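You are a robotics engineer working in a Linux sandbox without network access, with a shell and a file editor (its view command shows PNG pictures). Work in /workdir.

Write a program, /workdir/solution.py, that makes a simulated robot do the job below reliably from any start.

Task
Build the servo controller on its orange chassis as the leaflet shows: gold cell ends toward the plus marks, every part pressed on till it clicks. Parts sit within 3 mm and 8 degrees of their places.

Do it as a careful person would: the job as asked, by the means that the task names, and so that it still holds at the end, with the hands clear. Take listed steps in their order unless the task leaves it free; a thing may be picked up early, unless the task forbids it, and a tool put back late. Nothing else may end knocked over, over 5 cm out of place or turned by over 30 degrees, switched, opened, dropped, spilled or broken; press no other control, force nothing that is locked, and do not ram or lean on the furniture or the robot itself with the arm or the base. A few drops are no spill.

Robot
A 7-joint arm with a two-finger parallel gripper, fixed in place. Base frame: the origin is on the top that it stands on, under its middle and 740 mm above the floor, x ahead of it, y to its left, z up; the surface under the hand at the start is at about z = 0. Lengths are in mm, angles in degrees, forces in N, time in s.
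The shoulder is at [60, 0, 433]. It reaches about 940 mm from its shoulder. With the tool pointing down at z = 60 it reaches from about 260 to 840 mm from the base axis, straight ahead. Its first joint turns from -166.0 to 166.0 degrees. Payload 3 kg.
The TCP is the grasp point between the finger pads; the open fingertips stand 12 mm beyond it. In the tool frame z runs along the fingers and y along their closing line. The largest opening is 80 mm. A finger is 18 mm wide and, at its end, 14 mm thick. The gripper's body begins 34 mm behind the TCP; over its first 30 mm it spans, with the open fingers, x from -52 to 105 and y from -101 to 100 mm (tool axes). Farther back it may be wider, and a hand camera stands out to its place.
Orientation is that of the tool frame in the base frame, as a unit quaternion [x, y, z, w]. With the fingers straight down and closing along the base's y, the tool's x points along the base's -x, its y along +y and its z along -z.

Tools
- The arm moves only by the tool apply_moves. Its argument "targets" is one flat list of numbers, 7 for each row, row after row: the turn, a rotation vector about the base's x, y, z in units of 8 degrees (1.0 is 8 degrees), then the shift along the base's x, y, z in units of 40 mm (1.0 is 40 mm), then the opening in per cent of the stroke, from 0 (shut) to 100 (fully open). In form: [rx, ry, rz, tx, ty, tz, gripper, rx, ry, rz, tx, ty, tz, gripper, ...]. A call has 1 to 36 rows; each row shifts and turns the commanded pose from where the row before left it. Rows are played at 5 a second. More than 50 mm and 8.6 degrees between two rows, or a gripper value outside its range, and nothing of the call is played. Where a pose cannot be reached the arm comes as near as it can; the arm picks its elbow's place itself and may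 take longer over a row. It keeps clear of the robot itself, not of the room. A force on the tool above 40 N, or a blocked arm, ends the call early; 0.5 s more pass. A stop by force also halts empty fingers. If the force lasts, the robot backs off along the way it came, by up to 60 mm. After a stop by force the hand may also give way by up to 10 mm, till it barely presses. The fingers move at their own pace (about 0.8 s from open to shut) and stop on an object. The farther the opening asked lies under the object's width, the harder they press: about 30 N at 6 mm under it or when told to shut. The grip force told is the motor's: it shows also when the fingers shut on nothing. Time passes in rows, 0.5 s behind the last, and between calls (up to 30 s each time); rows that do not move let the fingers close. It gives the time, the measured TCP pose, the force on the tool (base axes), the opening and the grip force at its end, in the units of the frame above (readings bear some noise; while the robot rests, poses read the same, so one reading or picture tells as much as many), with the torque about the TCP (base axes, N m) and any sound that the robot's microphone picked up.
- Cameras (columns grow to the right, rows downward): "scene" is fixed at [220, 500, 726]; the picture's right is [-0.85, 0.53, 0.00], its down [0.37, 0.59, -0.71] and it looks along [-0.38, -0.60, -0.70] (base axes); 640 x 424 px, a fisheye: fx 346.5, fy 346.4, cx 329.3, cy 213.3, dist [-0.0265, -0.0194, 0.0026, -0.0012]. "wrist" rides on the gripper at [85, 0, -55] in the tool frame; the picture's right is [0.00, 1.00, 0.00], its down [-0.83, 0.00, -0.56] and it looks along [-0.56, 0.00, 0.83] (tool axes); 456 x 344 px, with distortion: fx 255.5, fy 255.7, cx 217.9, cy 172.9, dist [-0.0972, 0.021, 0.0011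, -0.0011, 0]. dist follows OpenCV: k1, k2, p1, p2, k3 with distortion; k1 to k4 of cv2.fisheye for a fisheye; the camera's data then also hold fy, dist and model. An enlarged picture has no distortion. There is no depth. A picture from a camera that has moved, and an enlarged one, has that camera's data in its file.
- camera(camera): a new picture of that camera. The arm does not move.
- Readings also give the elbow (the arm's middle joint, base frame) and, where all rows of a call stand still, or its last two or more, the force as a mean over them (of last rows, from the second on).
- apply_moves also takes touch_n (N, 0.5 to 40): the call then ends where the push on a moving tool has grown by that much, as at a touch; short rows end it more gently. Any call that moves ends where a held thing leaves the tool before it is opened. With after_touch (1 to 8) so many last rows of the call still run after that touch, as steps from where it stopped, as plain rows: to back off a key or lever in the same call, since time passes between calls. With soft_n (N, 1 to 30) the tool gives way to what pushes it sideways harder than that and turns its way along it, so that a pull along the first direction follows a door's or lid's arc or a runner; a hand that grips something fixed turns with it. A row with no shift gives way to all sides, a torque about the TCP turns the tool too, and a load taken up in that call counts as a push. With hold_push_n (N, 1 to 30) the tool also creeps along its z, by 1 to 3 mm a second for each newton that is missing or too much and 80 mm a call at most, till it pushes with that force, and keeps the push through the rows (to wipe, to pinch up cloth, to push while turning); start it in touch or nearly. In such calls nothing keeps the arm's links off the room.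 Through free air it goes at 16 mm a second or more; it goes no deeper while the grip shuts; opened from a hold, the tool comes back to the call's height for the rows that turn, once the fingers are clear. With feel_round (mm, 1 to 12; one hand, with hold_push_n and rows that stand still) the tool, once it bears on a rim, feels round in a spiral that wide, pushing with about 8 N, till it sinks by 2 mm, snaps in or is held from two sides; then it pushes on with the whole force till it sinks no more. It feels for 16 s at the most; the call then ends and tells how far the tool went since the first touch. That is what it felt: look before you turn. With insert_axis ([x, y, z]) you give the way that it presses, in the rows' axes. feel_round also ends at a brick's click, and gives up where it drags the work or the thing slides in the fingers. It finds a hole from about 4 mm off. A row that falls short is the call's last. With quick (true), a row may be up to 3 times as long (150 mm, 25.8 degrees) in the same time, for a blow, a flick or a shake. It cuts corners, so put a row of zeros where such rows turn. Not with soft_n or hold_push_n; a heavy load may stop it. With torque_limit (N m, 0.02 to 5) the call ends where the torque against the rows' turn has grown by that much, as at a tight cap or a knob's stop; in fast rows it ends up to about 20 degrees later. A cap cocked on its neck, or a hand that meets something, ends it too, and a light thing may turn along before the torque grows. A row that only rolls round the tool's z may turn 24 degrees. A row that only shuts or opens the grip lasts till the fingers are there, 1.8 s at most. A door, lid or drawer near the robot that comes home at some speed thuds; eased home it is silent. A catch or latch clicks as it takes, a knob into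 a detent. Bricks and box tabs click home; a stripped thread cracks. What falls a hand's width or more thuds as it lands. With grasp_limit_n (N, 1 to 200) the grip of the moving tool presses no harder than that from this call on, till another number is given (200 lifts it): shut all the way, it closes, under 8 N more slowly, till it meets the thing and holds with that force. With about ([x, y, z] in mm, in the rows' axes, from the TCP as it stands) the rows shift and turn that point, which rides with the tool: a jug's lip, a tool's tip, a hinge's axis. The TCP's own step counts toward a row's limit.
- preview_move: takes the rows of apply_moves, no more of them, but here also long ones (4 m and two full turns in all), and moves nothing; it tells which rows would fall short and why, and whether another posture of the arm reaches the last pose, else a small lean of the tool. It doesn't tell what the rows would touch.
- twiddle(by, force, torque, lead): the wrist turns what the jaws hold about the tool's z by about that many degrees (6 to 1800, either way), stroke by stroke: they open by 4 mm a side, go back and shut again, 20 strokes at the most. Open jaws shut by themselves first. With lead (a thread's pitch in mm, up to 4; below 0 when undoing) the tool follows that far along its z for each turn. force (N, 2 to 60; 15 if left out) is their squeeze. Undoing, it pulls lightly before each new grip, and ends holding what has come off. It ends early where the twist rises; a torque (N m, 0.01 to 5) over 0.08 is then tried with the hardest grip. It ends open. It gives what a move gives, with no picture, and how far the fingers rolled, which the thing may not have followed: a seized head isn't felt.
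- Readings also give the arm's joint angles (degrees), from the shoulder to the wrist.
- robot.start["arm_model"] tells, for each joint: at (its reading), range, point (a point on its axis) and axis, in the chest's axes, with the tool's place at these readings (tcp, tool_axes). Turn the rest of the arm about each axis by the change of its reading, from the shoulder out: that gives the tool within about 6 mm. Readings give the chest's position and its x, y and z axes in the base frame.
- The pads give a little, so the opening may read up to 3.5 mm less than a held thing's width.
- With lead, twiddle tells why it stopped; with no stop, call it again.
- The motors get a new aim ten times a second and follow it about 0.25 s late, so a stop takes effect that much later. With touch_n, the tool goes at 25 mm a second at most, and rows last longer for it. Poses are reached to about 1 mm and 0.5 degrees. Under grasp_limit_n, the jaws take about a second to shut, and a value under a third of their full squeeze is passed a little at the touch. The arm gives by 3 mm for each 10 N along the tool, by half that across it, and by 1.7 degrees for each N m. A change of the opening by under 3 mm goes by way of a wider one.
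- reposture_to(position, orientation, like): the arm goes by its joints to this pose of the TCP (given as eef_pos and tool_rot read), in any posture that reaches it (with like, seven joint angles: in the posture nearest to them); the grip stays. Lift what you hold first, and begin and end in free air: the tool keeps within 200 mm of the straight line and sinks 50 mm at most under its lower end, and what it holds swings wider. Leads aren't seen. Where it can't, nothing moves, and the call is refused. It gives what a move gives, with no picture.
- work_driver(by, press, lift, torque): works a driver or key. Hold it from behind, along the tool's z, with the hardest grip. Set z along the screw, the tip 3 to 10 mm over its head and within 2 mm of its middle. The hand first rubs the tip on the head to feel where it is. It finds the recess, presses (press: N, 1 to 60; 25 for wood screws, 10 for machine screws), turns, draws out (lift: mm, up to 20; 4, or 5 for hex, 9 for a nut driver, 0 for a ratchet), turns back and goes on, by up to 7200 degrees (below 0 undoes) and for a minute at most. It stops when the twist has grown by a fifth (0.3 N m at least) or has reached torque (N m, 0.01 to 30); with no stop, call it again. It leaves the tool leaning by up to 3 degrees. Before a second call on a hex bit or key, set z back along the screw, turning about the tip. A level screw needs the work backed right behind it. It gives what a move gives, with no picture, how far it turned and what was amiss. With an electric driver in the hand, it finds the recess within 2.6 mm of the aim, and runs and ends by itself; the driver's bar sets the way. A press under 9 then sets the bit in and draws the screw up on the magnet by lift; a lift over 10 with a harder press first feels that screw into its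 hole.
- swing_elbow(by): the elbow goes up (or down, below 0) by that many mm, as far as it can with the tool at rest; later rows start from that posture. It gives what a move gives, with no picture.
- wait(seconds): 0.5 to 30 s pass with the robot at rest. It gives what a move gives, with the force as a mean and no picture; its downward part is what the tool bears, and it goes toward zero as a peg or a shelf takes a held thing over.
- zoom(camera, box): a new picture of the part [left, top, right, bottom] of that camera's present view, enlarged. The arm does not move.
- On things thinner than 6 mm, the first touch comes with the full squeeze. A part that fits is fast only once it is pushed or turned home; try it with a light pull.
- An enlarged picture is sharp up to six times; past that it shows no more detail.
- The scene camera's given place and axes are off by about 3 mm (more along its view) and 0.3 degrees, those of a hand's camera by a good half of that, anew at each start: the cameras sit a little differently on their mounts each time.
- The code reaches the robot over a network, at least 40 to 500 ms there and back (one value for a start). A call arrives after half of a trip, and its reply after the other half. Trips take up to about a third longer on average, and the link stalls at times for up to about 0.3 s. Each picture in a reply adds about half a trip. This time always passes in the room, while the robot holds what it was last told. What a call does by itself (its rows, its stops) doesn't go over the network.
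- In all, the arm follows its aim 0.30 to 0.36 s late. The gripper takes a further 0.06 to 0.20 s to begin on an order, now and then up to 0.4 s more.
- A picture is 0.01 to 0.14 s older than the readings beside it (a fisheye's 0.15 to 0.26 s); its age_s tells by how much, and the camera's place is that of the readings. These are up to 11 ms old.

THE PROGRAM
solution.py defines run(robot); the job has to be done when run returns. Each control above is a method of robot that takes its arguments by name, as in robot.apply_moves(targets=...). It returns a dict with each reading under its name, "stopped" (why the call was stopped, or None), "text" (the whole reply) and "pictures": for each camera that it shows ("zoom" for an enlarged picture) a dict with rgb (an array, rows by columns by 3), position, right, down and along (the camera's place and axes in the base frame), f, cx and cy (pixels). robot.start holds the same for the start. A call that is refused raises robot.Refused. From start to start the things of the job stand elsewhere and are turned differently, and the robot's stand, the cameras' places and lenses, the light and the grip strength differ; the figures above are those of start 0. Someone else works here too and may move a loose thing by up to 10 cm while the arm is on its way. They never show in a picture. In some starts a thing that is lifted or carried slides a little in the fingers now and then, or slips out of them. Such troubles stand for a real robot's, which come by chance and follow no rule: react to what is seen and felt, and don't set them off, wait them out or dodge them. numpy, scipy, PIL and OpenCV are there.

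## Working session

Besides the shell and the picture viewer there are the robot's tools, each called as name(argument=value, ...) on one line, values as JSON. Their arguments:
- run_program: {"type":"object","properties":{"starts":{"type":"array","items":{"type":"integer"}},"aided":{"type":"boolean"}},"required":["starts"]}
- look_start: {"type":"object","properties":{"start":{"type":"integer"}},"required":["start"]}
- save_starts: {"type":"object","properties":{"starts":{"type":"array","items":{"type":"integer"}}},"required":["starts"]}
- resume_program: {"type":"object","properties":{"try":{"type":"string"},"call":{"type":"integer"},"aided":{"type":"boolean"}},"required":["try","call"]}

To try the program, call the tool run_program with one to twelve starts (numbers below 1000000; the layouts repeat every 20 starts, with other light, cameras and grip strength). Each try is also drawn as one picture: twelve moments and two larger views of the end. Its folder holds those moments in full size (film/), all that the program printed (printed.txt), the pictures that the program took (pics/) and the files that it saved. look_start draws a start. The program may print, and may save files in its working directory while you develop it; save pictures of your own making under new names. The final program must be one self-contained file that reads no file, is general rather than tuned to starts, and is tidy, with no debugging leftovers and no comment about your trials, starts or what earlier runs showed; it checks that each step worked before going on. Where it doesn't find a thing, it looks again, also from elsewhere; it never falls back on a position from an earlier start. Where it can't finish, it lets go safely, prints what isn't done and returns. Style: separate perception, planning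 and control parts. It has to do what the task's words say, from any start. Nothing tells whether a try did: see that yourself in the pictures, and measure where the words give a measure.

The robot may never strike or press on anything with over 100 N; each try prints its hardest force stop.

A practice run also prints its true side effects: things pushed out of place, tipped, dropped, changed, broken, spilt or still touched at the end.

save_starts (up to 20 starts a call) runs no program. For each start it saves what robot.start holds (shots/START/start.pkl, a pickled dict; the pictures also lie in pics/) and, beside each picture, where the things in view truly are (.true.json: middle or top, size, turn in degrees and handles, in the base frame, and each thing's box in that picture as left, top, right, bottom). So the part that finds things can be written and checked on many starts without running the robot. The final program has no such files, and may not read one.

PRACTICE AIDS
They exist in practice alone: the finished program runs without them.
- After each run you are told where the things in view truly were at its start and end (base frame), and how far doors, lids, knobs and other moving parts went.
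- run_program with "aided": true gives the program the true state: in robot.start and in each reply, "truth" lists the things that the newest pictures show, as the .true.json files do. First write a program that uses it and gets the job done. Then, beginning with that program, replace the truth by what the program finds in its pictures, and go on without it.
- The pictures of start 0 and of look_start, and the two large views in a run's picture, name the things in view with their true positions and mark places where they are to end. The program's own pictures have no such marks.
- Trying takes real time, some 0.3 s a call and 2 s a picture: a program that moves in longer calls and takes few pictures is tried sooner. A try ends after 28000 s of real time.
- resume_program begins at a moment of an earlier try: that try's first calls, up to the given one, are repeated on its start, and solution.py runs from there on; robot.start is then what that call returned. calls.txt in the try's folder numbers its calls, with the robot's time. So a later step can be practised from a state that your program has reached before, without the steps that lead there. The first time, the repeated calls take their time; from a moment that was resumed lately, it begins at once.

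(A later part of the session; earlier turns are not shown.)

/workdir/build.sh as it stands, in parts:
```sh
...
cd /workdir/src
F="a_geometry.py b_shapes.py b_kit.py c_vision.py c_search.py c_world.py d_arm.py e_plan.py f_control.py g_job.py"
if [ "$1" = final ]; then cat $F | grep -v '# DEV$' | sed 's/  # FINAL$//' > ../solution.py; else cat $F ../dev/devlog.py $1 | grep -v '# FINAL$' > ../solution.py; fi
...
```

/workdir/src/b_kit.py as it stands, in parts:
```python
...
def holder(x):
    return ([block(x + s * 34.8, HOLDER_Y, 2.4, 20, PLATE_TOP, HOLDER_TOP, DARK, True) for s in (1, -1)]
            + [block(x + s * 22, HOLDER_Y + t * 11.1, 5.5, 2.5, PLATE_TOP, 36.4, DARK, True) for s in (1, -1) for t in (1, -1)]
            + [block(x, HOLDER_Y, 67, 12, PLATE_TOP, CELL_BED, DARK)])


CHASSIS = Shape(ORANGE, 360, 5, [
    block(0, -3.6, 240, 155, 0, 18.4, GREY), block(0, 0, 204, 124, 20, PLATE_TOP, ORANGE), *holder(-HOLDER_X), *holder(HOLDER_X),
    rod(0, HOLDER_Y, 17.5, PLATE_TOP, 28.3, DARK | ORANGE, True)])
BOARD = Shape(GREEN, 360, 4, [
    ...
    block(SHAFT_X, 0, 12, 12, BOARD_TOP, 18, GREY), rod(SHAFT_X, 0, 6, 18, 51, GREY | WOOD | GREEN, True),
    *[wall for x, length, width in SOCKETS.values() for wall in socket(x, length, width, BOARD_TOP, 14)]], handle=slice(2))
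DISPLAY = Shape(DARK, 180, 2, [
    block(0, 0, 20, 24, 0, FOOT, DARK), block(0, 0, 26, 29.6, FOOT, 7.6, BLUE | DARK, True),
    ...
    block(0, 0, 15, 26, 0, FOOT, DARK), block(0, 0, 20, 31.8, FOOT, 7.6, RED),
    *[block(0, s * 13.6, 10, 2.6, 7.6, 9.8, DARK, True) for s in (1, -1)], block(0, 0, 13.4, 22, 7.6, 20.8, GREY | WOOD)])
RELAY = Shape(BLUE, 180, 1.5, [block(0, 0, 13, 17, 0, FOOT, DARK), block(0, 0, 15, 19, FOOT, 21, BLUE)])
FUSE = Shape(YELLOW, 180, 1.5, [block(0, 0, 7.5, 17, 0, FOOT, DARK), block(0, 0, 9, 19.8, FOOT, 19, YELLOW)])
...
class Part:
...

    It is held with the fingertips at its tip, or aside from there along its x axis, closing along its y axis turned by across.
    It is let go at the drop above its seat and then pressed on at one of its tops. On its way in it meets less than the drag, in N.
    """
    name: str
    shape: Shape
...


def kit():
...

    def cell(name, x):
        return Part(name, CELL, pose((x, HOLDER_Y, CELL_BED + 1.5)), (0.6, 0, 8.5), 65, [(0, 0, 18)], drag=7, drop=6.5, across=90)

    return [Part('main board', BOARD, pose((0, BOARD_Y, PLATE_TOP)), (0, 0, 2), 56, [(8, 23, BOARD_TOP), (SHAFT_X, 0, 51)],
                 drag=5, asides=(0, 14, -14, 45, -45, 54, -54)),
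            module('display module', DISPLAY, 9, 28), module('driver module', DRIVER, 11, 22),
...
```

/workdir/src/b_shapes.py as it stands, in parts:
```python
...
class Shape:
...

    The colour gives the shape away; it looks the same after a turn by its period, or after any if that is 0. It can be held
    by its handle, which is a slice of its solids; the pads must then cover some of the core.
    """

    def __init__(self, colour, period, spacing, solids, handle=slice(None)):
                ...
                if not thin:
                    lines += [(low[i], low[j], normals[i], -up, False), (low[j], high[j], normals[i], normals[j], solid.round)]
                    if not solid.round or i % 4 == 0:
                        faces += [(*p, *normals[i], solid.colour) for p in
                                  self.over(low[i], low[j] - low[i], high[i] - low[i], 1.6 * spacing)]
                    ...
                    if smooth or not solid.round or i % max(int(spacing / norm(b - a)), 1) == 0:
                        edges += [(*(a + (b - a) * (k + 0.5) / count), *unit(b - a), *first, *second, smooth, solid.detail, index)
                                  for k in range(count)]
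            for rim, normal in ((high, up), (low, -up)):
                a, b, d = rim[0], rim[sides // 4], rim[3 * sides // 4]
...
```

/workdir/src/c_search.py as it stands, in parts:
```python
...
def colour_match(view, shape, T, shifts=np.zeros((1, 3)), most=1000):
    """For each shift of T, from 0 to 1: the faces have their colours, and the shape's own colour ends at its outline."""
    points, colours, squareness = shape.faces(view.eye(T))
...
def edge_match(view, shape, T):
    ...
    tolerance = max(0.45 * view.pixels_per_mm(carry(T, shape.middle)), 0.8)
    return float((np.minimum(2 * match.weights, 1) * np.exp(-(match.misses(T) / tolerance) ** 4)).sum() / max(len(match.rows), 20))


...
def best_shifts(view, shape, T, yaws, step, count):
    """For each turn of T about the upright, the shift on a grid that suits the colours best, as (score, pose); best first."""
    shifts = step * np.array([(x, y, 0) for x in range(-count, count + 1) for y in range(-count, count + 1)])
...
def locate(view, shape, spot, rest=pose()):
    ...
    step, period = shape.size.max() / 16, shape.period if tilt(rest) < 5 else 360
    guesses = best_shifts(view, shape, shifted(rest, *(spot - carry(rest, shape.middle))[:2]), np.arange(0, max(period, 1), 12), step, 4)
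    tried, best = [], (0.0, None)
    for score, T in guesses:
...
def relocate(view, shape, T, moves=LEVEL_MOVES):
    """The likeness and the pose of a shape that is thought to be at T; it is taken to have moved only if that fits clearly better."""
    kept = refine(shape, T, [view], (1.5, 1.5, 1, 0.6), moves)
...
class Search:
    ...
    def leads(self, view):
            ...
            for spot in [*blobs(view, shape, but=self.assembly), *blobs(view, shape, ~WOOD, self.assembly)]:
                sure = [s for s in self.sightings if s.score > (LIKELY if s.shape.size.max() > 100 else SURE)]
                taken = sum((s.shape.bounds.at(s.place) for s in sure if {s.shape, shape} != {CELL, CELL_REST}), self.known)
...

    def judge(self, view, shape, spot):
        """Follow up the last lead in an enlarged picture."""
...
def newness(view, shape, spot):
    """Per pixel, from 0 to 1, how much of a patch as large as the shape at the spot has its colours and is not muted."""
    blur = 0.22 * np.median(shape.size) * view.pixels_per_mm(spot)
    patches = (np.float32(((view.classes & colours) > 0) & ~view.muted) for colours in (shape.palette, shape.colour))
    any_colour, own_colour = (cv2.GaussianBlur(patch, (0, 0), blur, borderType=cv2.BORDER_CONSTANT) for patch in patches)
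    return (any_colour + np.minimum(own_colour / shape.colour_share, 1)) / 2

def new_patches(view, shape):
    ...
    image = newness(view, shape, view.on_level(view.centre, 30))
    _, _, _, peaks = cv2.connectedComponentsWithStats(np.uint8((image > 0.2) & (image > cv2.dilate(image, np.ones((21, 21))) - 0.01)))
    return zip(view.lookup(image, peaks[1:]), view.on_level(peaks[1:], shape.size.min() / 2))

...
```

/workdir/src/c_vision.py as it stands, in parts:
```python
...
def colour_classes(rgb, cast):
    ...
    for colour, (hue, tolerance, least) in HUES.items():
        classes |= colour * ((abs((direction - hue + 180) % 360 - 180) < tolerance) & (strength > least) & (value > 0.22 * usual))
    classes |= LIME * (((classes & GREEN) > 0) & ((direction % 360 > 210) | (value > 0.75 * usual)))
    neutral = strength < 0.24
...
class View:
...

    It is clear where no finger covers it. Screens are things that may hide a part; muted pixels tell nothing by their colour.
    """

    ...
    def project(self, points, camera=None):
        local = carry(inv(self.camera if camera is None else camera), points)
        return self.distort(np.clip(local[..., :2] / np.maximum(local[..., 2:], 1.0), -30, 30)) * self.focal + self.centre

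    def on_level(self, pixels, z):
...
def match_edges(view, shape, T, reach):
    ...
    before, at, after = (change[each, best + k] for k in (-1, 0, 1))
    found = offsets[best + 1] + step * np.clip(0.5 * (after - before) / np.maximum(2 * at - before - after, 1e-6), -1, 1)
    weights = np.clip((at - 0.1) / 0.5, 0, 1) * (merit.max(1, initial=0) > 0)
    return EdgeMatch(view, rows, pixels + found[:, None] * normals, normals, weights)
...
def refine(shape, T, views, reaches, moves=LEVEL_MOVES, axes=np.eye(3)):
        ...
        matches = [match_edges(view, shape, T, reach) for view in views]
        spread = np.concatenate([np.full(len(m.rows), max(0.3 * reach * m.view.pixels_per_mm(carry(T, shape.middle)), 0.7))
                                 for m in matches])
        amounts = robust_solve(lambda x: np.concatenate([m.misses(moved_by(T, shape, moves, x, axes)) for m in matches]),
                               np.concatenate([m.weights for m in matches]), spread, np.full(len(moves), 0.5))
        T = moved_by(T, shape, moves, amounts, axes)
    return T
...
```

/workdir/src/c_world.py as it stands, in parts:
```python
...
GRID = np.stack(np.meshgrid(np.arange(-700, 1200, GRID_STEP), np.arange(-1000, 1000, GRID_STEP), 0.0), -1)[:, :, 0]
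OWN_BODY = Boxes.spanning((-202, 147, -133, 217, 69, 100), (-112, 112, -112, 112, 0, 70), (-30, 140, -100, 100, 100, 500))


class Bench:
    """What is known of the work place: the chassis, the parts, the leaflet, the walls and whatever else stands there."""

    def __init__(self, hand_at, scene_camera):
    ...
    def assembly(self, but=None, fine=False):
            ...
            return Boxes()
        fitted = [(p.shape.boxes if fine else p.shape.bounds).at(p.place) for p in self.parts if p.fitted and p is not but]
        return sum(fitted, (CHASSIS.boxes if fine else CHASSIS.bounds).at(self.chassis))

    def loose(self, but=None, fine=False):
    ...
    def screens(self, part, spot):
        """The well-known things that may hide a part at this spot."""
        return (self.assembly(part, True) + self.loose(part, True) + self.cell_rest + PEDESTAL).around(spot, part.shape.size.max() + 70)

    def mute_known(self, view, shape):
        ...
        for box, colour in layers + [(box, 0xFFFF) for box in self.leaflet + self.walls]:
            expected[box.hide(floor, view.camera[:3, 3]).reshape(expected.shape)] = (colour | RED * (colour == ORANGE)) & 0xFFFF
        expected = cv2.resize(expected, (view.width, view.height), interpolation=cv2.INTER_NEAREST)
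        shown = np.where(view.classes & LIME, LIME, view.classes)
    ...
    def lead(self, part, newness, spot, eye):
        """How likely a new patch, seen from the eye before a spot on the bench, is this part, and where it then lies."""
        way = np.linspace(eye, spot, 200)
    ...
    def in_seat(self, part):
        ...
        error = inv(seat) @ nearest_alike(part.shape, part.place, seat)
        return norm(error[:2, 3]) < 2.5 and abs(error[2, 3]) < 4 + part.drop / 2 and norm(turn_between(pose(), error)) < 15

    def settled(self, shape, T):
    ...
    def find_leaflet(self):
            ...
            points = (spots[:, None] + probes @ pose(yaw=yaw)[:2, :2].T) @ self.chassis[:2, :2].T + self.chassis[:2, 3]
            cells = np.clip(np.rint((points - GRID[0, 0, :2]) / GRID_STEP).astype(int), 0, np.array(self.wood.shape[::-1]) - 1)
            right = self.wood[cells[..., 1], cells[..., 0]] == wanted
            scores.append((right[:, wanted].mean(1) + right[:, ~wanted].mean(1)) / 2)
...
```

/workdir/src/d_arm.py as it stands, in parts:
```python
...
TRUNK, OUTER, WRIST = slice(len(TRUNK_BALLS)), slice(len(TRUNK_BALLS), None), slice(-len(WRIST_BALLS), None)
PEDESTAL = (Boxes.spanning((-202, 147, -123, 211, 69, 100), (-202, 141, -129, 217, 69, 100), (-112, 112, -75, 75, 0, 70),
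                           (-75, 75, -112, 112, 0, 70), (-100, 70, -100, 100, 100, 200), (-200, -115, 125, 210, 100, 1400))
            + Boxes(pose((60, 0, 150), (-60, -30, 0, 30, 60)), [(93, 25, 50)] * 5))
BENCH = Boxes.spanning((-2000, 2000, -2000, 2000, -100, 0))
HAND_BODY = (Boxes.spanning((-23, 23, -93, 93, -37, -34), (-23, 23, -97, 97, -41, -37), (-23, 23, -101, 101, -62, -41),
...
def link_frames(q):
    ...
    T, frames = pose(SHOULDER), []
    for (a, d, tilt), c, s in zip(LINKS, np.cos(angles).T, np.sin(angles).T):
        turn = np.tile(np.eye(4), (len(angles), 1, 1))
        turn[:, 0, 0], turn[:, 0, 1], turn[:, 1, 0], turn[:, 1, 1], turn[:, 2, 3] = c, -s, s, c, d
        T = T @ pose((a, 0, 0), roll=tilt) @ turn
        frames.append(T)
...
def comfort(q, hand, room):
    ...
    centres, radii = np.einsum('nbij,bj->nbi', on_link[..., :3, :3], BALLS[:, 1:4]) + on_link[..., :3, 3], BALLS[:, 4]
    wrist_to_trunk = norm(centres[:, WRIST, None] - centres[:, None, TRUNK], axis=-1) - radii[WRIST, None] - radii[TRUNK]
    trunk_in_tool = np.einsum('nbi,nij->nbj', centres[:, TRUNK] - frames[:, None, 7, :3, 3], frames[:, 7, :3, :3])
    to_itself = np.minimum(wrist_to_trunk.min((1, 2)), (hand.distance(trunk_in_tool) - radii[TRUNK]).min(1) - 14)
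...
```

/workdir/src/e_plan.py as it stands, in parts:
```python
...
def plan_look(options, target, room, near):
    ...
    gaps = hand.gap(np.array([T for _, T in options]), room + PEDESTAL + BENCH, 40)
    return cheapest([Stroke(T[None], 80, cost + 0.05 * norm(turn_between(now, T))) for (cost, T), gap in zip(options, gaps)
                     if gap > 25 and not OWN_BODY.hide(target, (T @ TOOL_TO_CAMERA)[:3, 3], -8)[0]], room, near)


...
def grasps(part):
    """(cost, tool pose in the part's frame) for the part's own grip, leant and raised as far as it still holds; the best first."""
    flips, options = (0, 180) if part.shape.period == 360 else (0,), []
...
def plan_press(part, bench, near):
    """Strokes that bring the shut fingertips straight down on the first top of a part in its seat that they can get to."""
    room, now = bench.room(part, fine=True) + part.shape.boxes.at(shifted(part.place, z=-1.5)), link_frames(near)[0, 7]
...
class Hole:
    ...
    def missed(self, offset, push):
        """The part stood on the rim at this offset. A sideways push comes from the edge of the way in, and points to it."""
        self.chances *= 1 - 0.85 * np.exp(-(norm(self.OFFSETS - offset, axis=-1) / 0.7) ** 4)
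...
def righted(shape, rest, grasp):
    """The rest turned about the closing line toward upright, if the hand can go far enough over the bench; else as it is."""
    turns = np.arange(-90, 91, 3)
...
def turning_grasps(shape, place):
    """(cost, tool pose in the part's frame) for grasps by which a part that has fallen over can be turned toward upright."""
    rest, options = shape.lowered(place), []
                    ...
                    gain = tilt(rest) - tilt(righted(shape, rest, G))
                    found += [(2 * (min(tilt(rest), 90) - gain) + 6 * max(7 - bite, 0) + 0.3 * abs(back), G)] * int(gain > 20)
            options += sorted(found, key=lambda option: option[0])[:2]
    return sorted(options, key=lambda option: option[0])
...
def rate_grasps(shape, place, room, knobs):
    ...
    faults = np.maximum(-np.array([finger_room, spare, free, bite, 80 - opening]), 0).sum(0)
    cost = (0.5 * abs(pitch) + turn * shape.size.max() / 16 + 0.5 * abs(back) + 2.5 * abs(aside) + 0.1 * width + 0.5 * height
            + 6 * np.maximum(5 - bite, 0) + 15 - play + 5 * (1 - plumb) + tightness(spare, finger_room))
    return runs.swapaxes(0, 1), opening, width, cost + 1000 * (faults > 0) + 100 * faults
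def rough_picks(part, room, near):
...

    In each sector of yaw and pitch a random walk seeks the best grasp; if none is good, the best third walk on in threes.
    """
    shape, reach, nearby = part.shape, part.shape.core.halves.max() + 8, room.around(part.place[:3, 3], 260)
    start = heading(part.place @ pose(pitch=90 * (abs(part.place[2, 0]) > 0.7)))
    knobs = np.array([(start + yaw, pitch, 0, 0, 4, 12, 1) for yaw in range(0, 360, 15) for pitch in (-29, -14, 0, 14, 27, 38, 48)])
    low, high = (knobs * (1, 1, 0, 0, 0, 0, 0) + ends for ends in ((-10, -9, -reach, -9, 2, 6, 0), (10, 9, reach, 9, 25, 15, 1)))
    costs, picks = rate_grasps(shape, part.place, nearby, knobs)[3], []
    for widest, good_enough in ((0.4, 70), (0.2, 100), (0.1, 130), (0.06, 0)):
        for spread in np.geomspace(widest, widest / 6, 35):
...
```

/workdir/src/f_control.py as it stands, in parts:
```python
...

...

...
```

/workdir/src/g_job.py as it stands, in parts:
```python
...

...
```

```bash
cd /workdir/dev; export PYTHONPATH=.:$PYTHONPATH; cat ed.py; cp ../solution.py /tmp/before.py; python - <<'E'
from ed import *
sub('b_shapes.py','''    The colour gives the shape away; it looks the same after a turn by its period, or after any if that is 0. It can be held
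    by its handle, which is a slice of its solids; the pads must then cover some of the core.
''','''    The colour gives the shape away; it looks the same after a turn by its period, or after any if that is 0.
    It can be held by its handle, which is a slice of its solids; the pads must then cover some of the core.
''')
sub('b_shapes.py','''                    lines += [(low[i], low[j], normals[i], -up, False), (low[j], high[j], normals[i], normals[j], solid.round)]
''','''                    lines += [(low[i], low[j], normals[i], -up, False),
                              (low[j], high[j], normals[i], normals[j], solid.round)]
''')
sub('b_shapes.py','''                        edges += [(*(a + (b - a) * (k + 0.5) / count), *unit(b - a), *first, *second, smooth, solid.detail, index)
                                  for k in range(count)]
''','''                        edges += [(*(a + (b - a) * (k + 0.5) / count), *unit(b - a), *first, *second,
                                   smooth, solid.detail, index) for k in range(count)]
''')
sub('b_kit.py','''            + [block(x + s * 22, HOLDER_Y + t * 11.1, 5.5, 2.5, PLATE_TOP, 36.4, DARK, True) for s in (1, -1) for t in (1, -1)]
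''','''            + [block(x + s * 22, HOLDER_Y + t * 11.1, 5.5, 2.5, PLATE_TOP, 36.4, DARK, True)
               for s in (1, -1) for t in (1, -1)]
''')
sub('b_kit.py','''    block(0, -3.6, 240, 155, 0, 18.4, GREY), block(0, 0, 204, 124, 20, PLATE_TOP, ORANGE), *holder(-HOLDER_X), *holder(HOLDER_X),
    rod(0,''','''    block(0, -3.6, 240, 155, 0, 18.4, GREY), block(0, 0, 204, 124, 20, PLATE_TOP, ORANGE),
    *holder(-HOLDER_X), *holder(HOLDER_X), rod(0,''')
sub('b_kit.py',"BOARD_TOP, 14)]], handle=slice(2))","BOARD_TOP, 14)]],\n    handle=slice(2))")
sub('b_kit.py',"for s in (1, -1)], block(0, 0, 13.4,","for s in (1, -1)],\n    block(0, 0, 13.4,")
sub('b_kit.py','''    It is held with the fingertips at its tip, or aside from there along its x axis, closing along its y axis turned by across.
    It is let go at the drop above its seat and then pressed on at one of its tops. On its way in it meets less than the drag, in N.
''','''    It is held with the fingertips at its tip, or aside from there along its x axis, closing along its y axis turned by
    across. On its way in it meets less than the drag, in N. It is let go at the drop above its seat and then pressed
    on at one of its tops. Its place is where it lies now, or None while that is not known.
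''')
sub('b_kit.py','''        return Part(name, CELL, pose((x, HOLDER_Y, CELL_BED + 1.5)), (0.6, 0, 8.5), 65, [(0, 0, 18)], drag=7, drop=6.5, across=90)
''','''        seat = pose((x, HOLDER_Y, CELL_BED + 1.5))
        return Part(name, CELL, seat, (0.6, 0, 8.5), 65, [(0, 0, 18)], drag=7, drop=6.5, across=90)
''')
sub('b_kit.py','''56, [(8, 23, BOARD_TOP), (SHAFT_X, 0, 51)],
                 drag=5,''','''56,
                 [(8, 23, BOARD_TOP), (SHAFT_X, 0, 51)], drag=5,''')
sub('c_vision.py','''        classes |= colour * ((abs((direction - hue + 180) % 360 - 180) < tolerance) & (strength > least) & (value > 0.22 * usual))
''','''        off_hue = abs((direction - hue + 180) % 360 - 180)
        classes |= colour * ((off_hue < tolerance) & (strength > least) & (value > 0.22 * usual))
''')
sub('c_vision.py','''    It is clear where no finger covers it. Screens are things that may hide a part; muted pixels tell nothing by their colour.
''','''    It is clear where no finger covers it. Screens are things that may hide a part. Muted pixels tell nothing by their
    colour.
''')
sub('c_vision.py','''        return self.distort(np.clip(local[..., :2] / np.maximum(local[..., 2:], 1.0), -30, 30)) * self.focal + self.centre
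''','''        xy = np.clip(local[..., :2] / np.maximum(local[..., 2:], 1.0), -30, 30)
        return self.distort(xy) * self.focal + self.centre
''')
sub('c_vision.py','''    found = offsets[best + 1] + step * np.clip(0.5 * (after - before) / np.maximum(2 * at - before - after, 1e-6), -1, 1)
''','''    between = np.clip(0.5 * (after - before) / np.maximum(2 * at - before - after, 1e-6), -1, 1)
    found = offsets[best + 1] + step * between
''')
sub('c_vision.py','''        spread = np.concatenate([np.full(len(m.rows), max(0.3 * reach * m.view.pixels_per_mm(carry(T, shape.middle)), 0.7))
                                 for m in matches])
        amounts = robust_solve(lambda x: np.concatenate([m.misses(moved_by(T, shape, moves, x, axes)) for m in matches]),
                               np.concatenate([m.weights for m in matches]), spread, np.full(len(moves), 0.5))
''','''        spreads = [max(0.3 * reach * view.pixels_per_mm(carry(T, shape.middle)), 0.7) for view in views]

        def misses(x):
            return np.concatenate([m.misses(moved_by(T, shape, moves, x, axes)) for m in matches])

        amounts = robust_solve(misses, np.concatenate([m.weights for m in matches]),
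                               np.repeat(spreads, [len(m.rows) for m in matches]), np.full(len(moves), 0.5))
''')
sub('c_search.py','''"""For each shift of T, from 0 to 1: the faces have their colours, and the shape's own colour ends at its outline."""''',
 '''"""For each shift of T, from 0 to 1: the faces have their colours, and the shape's colour ends at its outline."""''')
sub('c_search.py','''    return float((np.minimum(2 * match.weights, 1) * np.exp(-(match.misses(T) / tolerance) ** 4)).sum() / max(len(match.rows), 20))
''','''    hits = np.minimum(2 * match.weights, 1) * np.exp(-(match.misses(T) / tolerance) ** 4)
    return float(hits.sum() / max(len(hits), 20))
''')
sub('c_search.py','''"""For each turn of T about the upright, the shift on a grid that suits the colours best, as (score, pose); best first."""''',
 '''"""For each turn of T about the upright, (score, pose) at the shift that suits the colours best; best first."""''')
sub('c_search.py','''    guesses = best_shifts(view, shape, shifted(rest, *(spot - carry(rest, shape.middle))[:2]), np.arange(0, max(period, 1), 12), step, 4)
''','''    at_spot = shifted(rest, *(spot - carry(rest, shape.middle))[:2])
    guesses = best_shifts(view, shape, at_spot, np.arange(0, max(period, 1), 12), step, 4)
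''')
sub('c_search.py','''"""The likeness and the pose of a shape that is thought to be at T; it is taken to have moved only if that fits clearly better."""''',
 '''"""The likeness and the pose of a shape thought to be at T; it counts as moved only if that fits clearly better."""''')
span('c_search.py','''                sure = [s for s in self.sightings''','''    def judge(''','''                if (not self.settles(shape, spot, view) and norm(spot - SHOULDER) < 950 and on_wood(view, shape, spot)
                        and not any(tried is shape and norm(spot - at) < 0.4 * shape.size.max()
                                    and (seen is view or score < 0.4) for tried, at, seen, score in self.tried)):
                    self.tried.append([shape, spot, view, 0.0])
                    yield shape, spot

    def settles(self, shape, spot, view):
        """Whether all parts of this shape have been seen for sure, or the patch at the spot is some other thing."""
        sure = [s for s in self.sightings if s.score > (LIKELY if s.shape.size.max() > 100 else SURE)]
        others = [s.shape.bounds.at(s.place) for s in sure if {s.shape, shape} != {CELL, CELL_REST}]
        found = sum(s.shape is shape and s.score > SURE for s in sure)
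        return (found >= sum(part.shape is shape for part in self.parts)
                or sum(others, self.known).hide(spot, view.camera[:3, 3], -2)[0])

''')
sub('c_search.py','''"""Per pixel, from 0 to 1, how much of a patch as large as the shape at the spot has its colours and is not muted."""''',
 '''"""Per pixel, from 0 to 1, how much of a patch the size of the shape at the spot has its colours, unmuted."""''')
sub('c_search.py','''    any_colour, own_colour = (cv2.GaussianBlur(patch, (0, 0), blur, borderType=cv2.BORDER_CONSTANT) for patch in patches)
''','''    any_colour, own_colour = (cv2.GaussianBlur(p, (0, 0), blur, borderType=cv2.BORDER_CONSTANT) for p in patches)
''')
sub('c_search.py','''    _, _, _, peaks = cv2.connectedComponentsWithStats(np.uint8((image > 0.2) & (image > cv2.dilate(image, np.ones((21, 21))) - 0.01)))
''','''    highest = (image > 0.2) & (image > cv2.dilate(image, np.ones((21, 21))) - 0.01)
    _, _, _, peaks = cv2.connectedComponentsWithStats(np.uint8(highest))
''')
sub('c_world.py','''OWN_BODY = Boxes.spanning((-202, 147, -133, 217, 69, 100), (-112, 112, -112, 112, 0, 70), (-30, 140, -100, 100, 100, 500))''',
 '''OWN_BODY = Boxes.spanning((-202, 147, -133, 217, 69, 100), (-112, 112, -112, 112, 0, 70),
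                          (-30, 140, -100, 100, 100, 500))''')
sub('c_world.py','the leaflet, the walls and whatever else stands there."""','the leaflet, the walls and what else is there."""')
sub('c_world.py','''        fitted = [(p.shape.boxes if fine else p.shape.bounds).at(p.place) for p in self.parts if p.fitted and p is not but]
''','''        fitted = [(p.shape.boxes if fine else p.shape.bounds).at(p.place)
                  for p in self.parts if p.fitted and p is not but]
''')
sub('c_world.py','''        return (self.assembly(part, True) + self.loose(part, True) + self.cell_rest + PEDESTAL).around(spot, part.shape.size.max() + 70)
''','''        things = self.assembly(part, True) + self.loose(part, True) + self.cell_rest + PEDESTAL
        return things.around(spot, part.shape.size.max() + 70)
''')
sub('c_world.py','''            expected[box.hide(floor, view.camera[:3, 3]).reshape(expected.shape)] = (colour | RED * (colour == ORANGE)) & 0xFFFF
''','''            behind = box.hide(floor, view.camera[:3, 3]).reshape(expected.shape)
            expected[behind] = (colour | RED * (colour == ORANGE)) & 0xFFFF
''')
sub('c_world.py','''"""How likely a new patch, seen from the eye before a spot on the bench, is this part, and where it then lies."""''',
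 '''"""How likely a new patch, seen from the eye before a spot on the bench, is this part, and where it lies."""''')
sub('c_world.py','''        return norm(error[:2, 3]) < 2.5 and abs(error[2, 3]) < 4 + part.drop / 2 and norm(turn_between(pose(), error)) < 15
''','''        return (norm(error[:2, 3]) < 2.5 and abs(error[2, 3]) < 4 + part.drop / 2
                and norm(turn_between(pose(), error)) < 15)
''')
sub('c_world.py','''            cells = np.clip(np.rint((points - GRID[0, 0, :2]) / GRID_STEP).astype(int), 0, np.array(self.wood.shape[::-1]) - 1)
''','''            cells = np.rint((points - GRID[0, 0, :2]) / GRID_STEP).astype(int)
            cells = np.clip(cells, 0, np.array(self.wood.shape[::-1]) - 1)
''')
sub('d_arm.py','''PEDESTAL = (Boxes.spanning((-202, 147, -123, 211, 69, 100), (-202, 141, -129, 217, 69, 100), (-112, 112, -75, 75, 0, 70),
                           (-75, 75, -112, 112, 0, 70), (-100, 70, -100, 100, 100, 200), (-200, -115, 125, 210, 100, 1400))
''','''PEDESTAL = (Boxes.spanning((-202, 147, -123, 211, 69, 100), (-202, 141, -129, 217, 69, 100),
                           (-112, 112, -75, 75, 0, 70), (-75, 75, -112, 112, 0, 70),
                           (-100, 70, -100, 100, 100, 200), (-200, -115, 125, 210, 100, 1400))
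''')
sub('d_arm.py','''    wrist_to_trunk = norm(centres[:, WRIST, None] - centres[:, None, TRUNK], axis=-1) - radii[WRIST, None] - radii[TRUNK]
''','''    wrist_to_trunk = (norm(centres[:, WRIST, None] - centres[:, None, TRUNK], axis=-1)
                      - radii[WRIST, None] - radii[TRUNK])
''')
sub('d_arm.py','for (a, d, tilt), c, s in','for (a, d, roll), c, s in')
sub('d_arm.py','roll=tilt)','roll=roll)')
sub('e_plan.py','''    return cheapest([Stroke(T[None], 80, cost + 0.05 * norm(turn_between(now, T))) for (cost, T), gap in zip(options, gaps)
                     if gap > 25 and not OWN_BODY.hide(target, (T @ TOOL_TO_CAMERA)[:3, 3], -8)[0]], room, near)
''','''    strokes = [Stroke(T[None], 80, cost + 0.05 * norm(turn_between(now, T))) for (cost, T), gap in zip(options, gaps)
               if gap > 25 and not OWN_BODY.hide(target, (T @ TOOL_TO_CAMERA)[:3, 3], -8)[0]]
    return cheapest(strokes, room, near)
''')
sub('e_plan.py','''"""(cost, tool pose in the part's frame) for the part's own grip, leant and raised as far as it still holds; the best first."""''',
 '''"""(cost, tool pose in the part's frame) for its own grip, leant and raised as far as it holds; the best first."""''')
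sub('e_plan.py','''"""Strokes that bring the shut fingertips straight down on the first top of a part in its seat that they can get to."""''',
 '''"""Strokes that bring the shut fingertips straight down on the first of a part's tops that they can get to."""''')
sub('e_plan.py','''"""The part stood on the rim at this offset. A sideways push comes from the edge of the way in, and points to it."""''',
 '''"""The part stood on the rim at this offset. A sideways push from the rim's edge points to the way in."""''')
sub('e_plan.py','''"""The rest turned about the closing line toward upright, if the hand can go far enough over the bench; else as it is."""''',
 '''"""The rest turned about the closing line toward upright, if the bench leaves the hand room; else as it is."""''')
sub('e_plan.py','''"""(cost, tool pose in the part's frame) for grasps by which a part that has fallen over can be turned toward upright."""''',
 '''"""(cost, tool pose in the part's frame) for grasps by which a fallen part can be turned toward upright."""''')
sub('e_plan.py','''                    found += [(2 * (min(tilt(rest), 90) - gain) + 6 * max(7 - bite, 0) + 0.3 * abs(back), G)] * int(gain > 20)
''','''                    if gain > 20:
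                        found.append((2 * (min(tilt(rest), 90) - gain) + 6 * max(7 - bite, 0) + 0.3 * abs(back), G))
''')
sub('e_plan.py','''    cost = (0.5 * abs(pitch) + turn * shape.size.max() / 16 + 0.5 * abs(back) + 2.5 * abs(aside) + 0.1 * width + 0.5 * height
            + 6 * np''','''    cost = (0.5 * abs(pitch) + turn * shape.size.max() / 16 + 0.5 * abs(back) + 2.5 * abs(aside) + 0.1 * width
            + 0.5 * height + 6 * np''')
sub('e_plan.py','''    In each sector of yaw and pitch a random walk seeks the best grasp; if none is good, the best third walk on in threes.
''','''    In each sector of yaw and pitch a random walk seeks the best grasp. If none is good, the best third of the walks
    go on, three times each.
''')
sub('e_plan.py','''    knobs = np.array([(start + yaw, pitch, 0, 0, 4, 12, 1) for yaw in range(0, 360, 15) for pitch in (-29, -14, 0, 14, 27, 38, 48)])
    low, high = (knobs * (1, 1, 0, 0, 0, 0, 0) + ends for ends in ((-10, -9, -reach, -9, 2, 6, 0), (10, 9, reach, 9, 25, 15, 1)))
''','''    knobs = np.array([(start + yaw, pitch, 0, 0, 4, 12, 1)
                      for yaw in range(0, 360, 15) for pitch in (-29, -14, 0, 14, 27, 38, 48)])
    sectors = knobs * (1, 1, 0, 0, 0, 0, 0)
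    low, high = sectors + (-10, -9, -reach, -9, 2, 6, 0), sectors + (10, 9, reach, 9, 25, 15, 1)
''')
sub('e_plan.py','''    spots = GRID[::4, ::4][bench.wood[::4, ::4]]
''','''    bare = bench.wood[::4, ::4]
    spots = GRID[::4, ::4][bare]
''')
sub('e_plan.py','[::4, ::4][bench.wood[::4, ::4]] * GRID_STEP','[::4, ::4][bare] * GRID_STEP')
sub('e_plan.py','''"""Strokes that set the held part down on a free spot, righted if it can be, and whether it is easy to take from there."""''',
 '''"""Strokes that set the held part on a free spot, righted if it can be, and whether it is easy to take there."""''')
sub('e_plan.py','''        good = list(itertools.islice((put for put in puts if plan_pick(part, put.target, grips, bench, put.posture)), 2))
        if good:
''','''        handy = (put for put in puts if plan_pick(part, put.target, grips, bench, put.posture))
        if good := list(itertools.islice(handy, 2)):
''')
sub('f_control.py','''                reply = self.note(self.robot.reposture_to(
                    position=T[:3, 3].tolist(), orientation=Rotation.from_matrix(T[:3, :3]).as_quat().tolist(), like=q.tolist()))
''','''                reply = self.note(self.robot.reposture_to(
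                    position=T[:3, 3].tolist(), orientation=Rotation.from_matrix(T[:3, :3]).as_quat().tolist(),
                    like=q.tolist()))
''')
sub('f_control.py','''"""A new picture. The camera's told pose is quieter than the tool's reading but has a steady bias, which is taken out."""''',
 '''"""A new picture. The camera's told pose is quieter than the tool's reading; its steady bias is taken out."""''')
sub('f_control.py','''        reply = self.listen(self.robot.zoom(camera='wrist', box=[*map(float, middle - half), *map(float, middle + half)]))
''','''        reply = self.listen(self.robot.zoom(camera='wrist', box=np.r_[middle - half, middle + half].tolist()))
''')
sub('g_job.py','''                view = self.overlook(bearing + offset, radius, bench.room() + Boxes.spanning((-900, 1200, -1200, 1200, 0, 275)))
''','''                view = self.overlook(bearing + offset, radius, bench.room() + all_below(275))
''')
sub('g_job.py','Boxes.spanning((-900, 1200, -1200, 1200, 0, 70 + shape.size.max() / 3))','all_below(70 + shape.size.max() / 3)')
sub('c_world.py','''

class Bench:''','''

def all_below(height):
    """The room over the bench up to this height, to keep the hand above things that are not known."""
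    return Boxes.spanning((-900, 1200, -1200, 1200, 0, height))


class Bench:''')
sub('g_job.py','''            view = next((view for at, size, view in zooms if size == span and norm((at - spot)[:2]) < 0.35 * span), None)
''','''            view = next((old for at, size, old in zooms if size == span and norm((at - spot)[:2]) < 0.35 * span), None)
''')
sub('g_job.py','''"""Pictures round where a part was last seen, then of all the bench, then from the other sides; None where one failed."""''',
 '''"""Pictures (None if one fails) round where a part was last seen, of all the bench, then from other sides."""''')
sub('g_job.py','''        yaw, nearby = heading(self.arm.tool) + 180, [] if part.last_seen is None else [part.last_seen[:3, 3] * (1, 1, 0)]
''','''        yaw = heading(self.arm.tool) + 180
        nearby = [] if part.last_seen is None else [part.last_seen[:3, 3] * (1, 1, 0)]
''')
sub('g_job.py','''"""Find a part anew, however and wherever it lies. The longer that takes, the weaker the leads that are followed."""''',
 '''"""Find a part anew, however and wherever it lies. The longer that takes, the weaker the leads it follows."""''')
sub('g_job.py','''                leads += [bench.lead(part, strength, spot, view.camera[:3, 3]) for strength, spot in new_patches(view, shape)]
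            leads = [lead for lead in leads if all(norm(lead[1] - spot) > 14 + shape.size.max() / 3 for spot in visited)]
''','''                leads += [bench.lead(part, *patch, view.camera[:3, 3]) for patch in new_patches(view, shape)]
            leads = [lead for lead in leads if all(norm(lead[1] - at) > 14 + shape.size.max() / 3 for at in visited)]
''')
sub('g_job.py','''"""Rise clear of the work, and set down what the fingers still hold; what does not come along is left where it is."""''',
 '''"""Rise clear of the work and set down what the fingers still hold; what does not come along is left."""''')
sub('g_job.py','''"""Come down over the part, looking twice; returns the tool's poses down to the grip, or None if the part has moved."""''',
 '''"""Come down over the part, looking twice; returns the tool's poses down to the grip, or None if it moved."""''')
sub('g_job.py','''"""Move a part that cannot be taken for its seat as it lies to a spot where it can; or first one that is in its way."""''',
 '''"""Move a part to a spot from which it can be taken to its seat; or first one that is in its way."""''')
sub('g_job.py','''"""Lower the held part till it is just over its seat; where it stands on a rim, lift it a little and try beside that."""''',
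 '''"""Lower the held part till it is just over its seat; where it meets a rim, lift it and try beside that."""''')
sub('g_job.py','''        part.fitted, part.place, self.arm.clicks = True, nearest_alike(part.shape, self.bench.chassis @ part.seat, part.place), 0
''','''        part.place = nearest_alike(part.shape, self.bench.chassis @ part.seat, part.place)
        part.fitted, self.arm.clicks = True, 0
''')
sub('g_job.py','''"""If parts were heard to pop off, press on those that were fitted till as many have clicked; the board bears the others."""''',
 '''"""If parts were heard to pop off, press the fitted ones till as many have clicked; the board at both ends."""''')
E
cd ..; ./build.sh final; awk 'length>120{print FNR": "length": "$0}' solution.py; diff /tmp/before.py solution.py | grep -c '^>'; sed -n '/^class Search/,/def best/p' solution.py
```

```text
def sub(p,a,b):
    p='/workdir/src/'+p; s=open(p).read(); assert s.count(a)>=1,(p,a); open(p,'w').write(s.replace(a,b))
def span(p,a,b,new):
    p='/workdir/src/'+p; s=open(p).read(); i=s.index(a); j=s.index(b,i) if b else len(s); open(p,'w').write(s[:i]+new+s[j:])
128
class Search:
    """Collects, picture by picture, sightings of some parts among things that are known."""

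    def __init__(self, parts, assembly, known):
        self.parts, self.assembly, self.known, self.sightings, self.tried = parts, assembly, known, [], []

    def leads(self, view):
        """(shape, spot) for each patch of a wide picture that deserves a closer look."""
        for shape in sorted({part.shape for part in self.parts}, key=lambda shape: -shape.size.prod()):
            for spot in [*blobs(view, shape, but=self.assembly), *blobs(view, shape, ~WOOD, self.assembly)]:
                if (not self.settles(shape, spot, view) and norm(spot - SHOULDER) < 950 and on_wood(view, shape, spot)
                        and not any(tried is shape and norm(spot - at) < 0.4 * shape.size.max()
                                    and (seen is view or score < 0.4) for tried, at, seen, score in self.tried)):
                    self.tried.append([shape, spot, view, 0.0])
                    yield shape, spot

    def settles(self, shape, spot, view):
        """Whether all parts of this shape have been seen for sure, or the patch at the spot is some other thing."""
        sure = [s for s in self.sightings if s.score > (LIKELY if s.shape.size.max() > 100 else SURE)]
        others = [s.shape.bounds.at(s.place) for s in sure if {s.shape, shape} != {CELL, CELL_REST}]
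        found = sum(s.shape is shape and s.score > SURE for s in sure)
        return (found >= sum(part.shape is shape for part in self.parts)
                or sum(others, self.known).hide(spot, view.camera[:3, 3], -2)[0])

    def judge(self, view, shape, spot):
        """Follow up the last lead in an enlarged picture."""
        patches = [at for at in blobs(view, shape, but=self.assembly) if norm(at - spot) < 0.7 * shape.size.max()]
        score, place = locate(view, shape, np.mean(patches, axis=0)) if patches else (0.0, None)
        self.tried[-1][3] = score
        if score > 0.4:
            new = Sighting(score, shape, place)
            if not any(old.score >= score and old.clashes(new) for old in self.sightings):
                self.sightings = [old for old in self.sightings if not old.clashes(new)] + [new]

    def best(self, least):
```

```bash
cd /workdir/dev; export PYTHONPATH=.:$PYTHONPATH; python - <<'E'
from ed import *
sub('g_job.py','till as many have clicked; the board at both ends."""','till as many have clicked; the board twice."""')
sub('g_job.py','''            except Trouble as trouble:
                print(f'Trouble with the {part.name}: {trouble}.')
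''','''            except self.arm.mishaps as trouble:
                print(f'Trouble with the {part.name}: {trouble}.')
''')
sub('g_job.py','''        except Trouble:
            if self.hold:
''','''        except arm.mishaps:
            if self.hold:
''')
sub('g_job.py','except (Trouble, robot.Refused) as trouble:','except arm.mishaps as trouble:')
sub('f_control.py','''    """The robot's controls, with the pose that it was last told (aim) and what it reads."""
''','''    """The robot's controls, with the pose that it was last told (aim) and what it reads.

    The mishaps are what may end a step early: a failed check, a refused call, or a fit with nothing to work on.
    """
''')
sub('f_control.py','''        self.note(robot.start)
''','''        self.mishaps = (Trouble, robot.Refused, ValueError, IndexError)
        self.note(robot.start)
''')
sub('g_job.py','''        mishaps = 0
''','''        failures = 0
''')
sub('g_job.py','if mishaps >= 2 and','if failures >= 2 and')
sub('g_job.py','mishaps %= 2','failures %= 2')
sub('g_job.py','mishaps += 1','failures += 1')
E
cat devlog.py; cd ..; ./build.sh
```

```text
import json, time, sys
np.set_printoptions(suppress=True, precision=1, linewidth=200)
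KEPT = [0]
def log(*a):
    with open('log.txt', 'a') as f: builtins.print(f'[{KEPT[0]}]', *a, file=f)
import builtins
def print(*a):
    log('PRINT', *a); builtins.print(*a, flush=True)
def clock():
    return round(time.process_time())
def keep(p, arm):
    KEPT[0] += 1
    n = f'p{KEPT[0]:03d}'
    cv2.imwrite(n + '.png', np.asarray(p['rgb'])[:, :, ::-1])
    json.dump({**{k: (x.tolist() if hasattr(x, 'tolist') else x) for k, x in p.items() if k != 'rgb'}, 'cast': arm.balance.cast.tolist(), 'opening': arm.width, 'tool': arm.wide.tool.tolist(), 'mount': arm.mount.tolist()}, open(n + '.json', 'w'))
def keep_map(B):
    import pickle
    pickle.dump({'wood': B.wood, 'chassis': B.chassis, 'places': [p.place for p in B.parts], **{k: (getattr(B, k).frames, getattr(B, k).halves) for k in ('walls', 'leaflet', 'cell_rest', 'strangers', 'scene_camera')}}, open('bench.pkl', 'wb'))
import pickle
W = [None]
class Watched:
    def __init__(self, robot, calls=0):
        self.r, self.calls, self.truth = robot, calls, None
        self.start, self.Refused = robot.start, robot.Refused
        W[0] = self
    def __getattr__(self, name):
        def call(**k):
            reply = getattr(self.r, name)(**k)
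            self.calls += 1
            if reply.get('truth') and name == 'camera': self.truth = reply['truth']
            return reply
        return call
def truth(part, T, axes=None):
    t = W[0].truth
    if not t: return ''
    t = t['things'] if isinstance(t, dict) else t
    name = {'hood': 'controller hood', 'first cell': 'lithium cell', 'second cell': 'lithium cell'}.get(part.name, part.name)
    c = carry(T, part.shape.middle)
    t = sorted([x for x in t if x['name'] == name], key=lambda x: norm(np.array(x['centre']) - c))
    if not t: return 'T?'
    d = np.array(t[0]['centre']) - c
    if axes is not None: d = d @ axes[:3, :3]
    per = part.shape.period or 1e-9
    return f"T{d} yaw {(t[0]['yaw'] - heading(T) + per / 2) % per - per / 2:.1f} tilt {t[0].get('tilt')}"
def plain(x):
    if isinstance(x, Boxes): return ('B', x.frames, x.halves)
    if isinstance(x, View): return ('V', {**vars(x), 'blurs': {}, 'screens': None})
    if isinstance(x, Part): return ('P', {k: v for k, v in vars(x).items() if k != 'shape'})
    if isinstance(x, list): return ('L', [plain(i) for i in x])
    return ('X', x)
def unplain(x):
    if x[0] == 'B': return Boxes(x[1], x[2])
    if x[0] == 'V':
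        v = View.__new__(View); v.__dict__.update(x[1]); v.screens = Boxes(); v.muted = ~(v.clear > 0); return v
    if x[0] == 'P':
        p = next(p for p in kit() if p.name == x[1]['name'])
        p.place, p.fitted = x[1]['place'], x[1]['fitted']
        p.seat[:3, :3] = x[1]['seat'][:3, :3]
        return p
    if x[0] == 'L': return [unplain(i) for i in x[1]]
    return x[1]
def checkpoint(part, arm, bench):
    log(f'== {part.name}  cpu {clock()} call {W[0].calls}')
    pickle.dump({'bench': {k: plain(v) for k, v in vars(bench).items()}, 'mount': arm.mount, 'aim': arm.aim, 'opening': arm.opening, 'clicks': arm.clicks, 'biases': arm.camera_biases, 'shades': arm.balance.counts, 'kept': KEPT[0]},
                open(f'c{W[0].calls}.pkl', 'wb'))
RESUME = None
def resumed(robot, arm, bench):
    if RESUME is None: return arm, bench
    folder, call = RESUME
    d = pickle.load(open(f'/workdir/runs/{folder}/c{call}.pkl', 'rb'))
    robot.calls = call
    for v in d['bench']['views'][1]: arm.balance.learn(v[1]['rgb'])
    arm.mount, arm.opening = d['mount'], d['opening']; KEPT[0] = d['kept']; arm.camera_biases = d['biases']
    bench.__dict__.update({k: unplain(v) for k, v in d['bench'].items()})
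    return arm, bench
def keep_inspection(part, spot, bench, n):
    pickle.dump({'bench': {k: plain(v) for k, v in vars(bench).items() if k != 'views'}, 'part': part.name, 'spot': spot, 'pics': [KEPT[0] - 2 * i for i in range(n)], 'truth': W[0].truth}, open(f'i{KEPT[0]}.pkl', 'wb'))
_fit_plain = Fitter.fit
def _fit_checked(self, part):
    if part.shape is HOOD:
        b = self.bench
        if self.scout.look_at(carry(b.chassis, (0, -10, 30)), 300, heading(self.arm.tool) + 180, 0, b.room()):
            v = self.arm.zoom(carry(b.chassis, CUBE * (100, 60, 5) + (0, 0, 35)))
            xy = np.stack(np.meshgrid(np.arange(-105, 105, .5), np.arange(62, -64, -.5), 36.), -1)[:, :, 0]
            cv2.imwrite('cells.png', v.lookup(v.rgb, v.project(carry(b.chassis, xy)))[..., ::-1])
            bad = [(p.name, truth(p, p.place)) for p in b.parts if p.fitted]
            log('CHECK', ' '.join(t.split(']')[0].replace('T[', '(') + ')' for n, t in bad))
    _fit_plain(self, part)
Fitter.fit = _fit_checked
```

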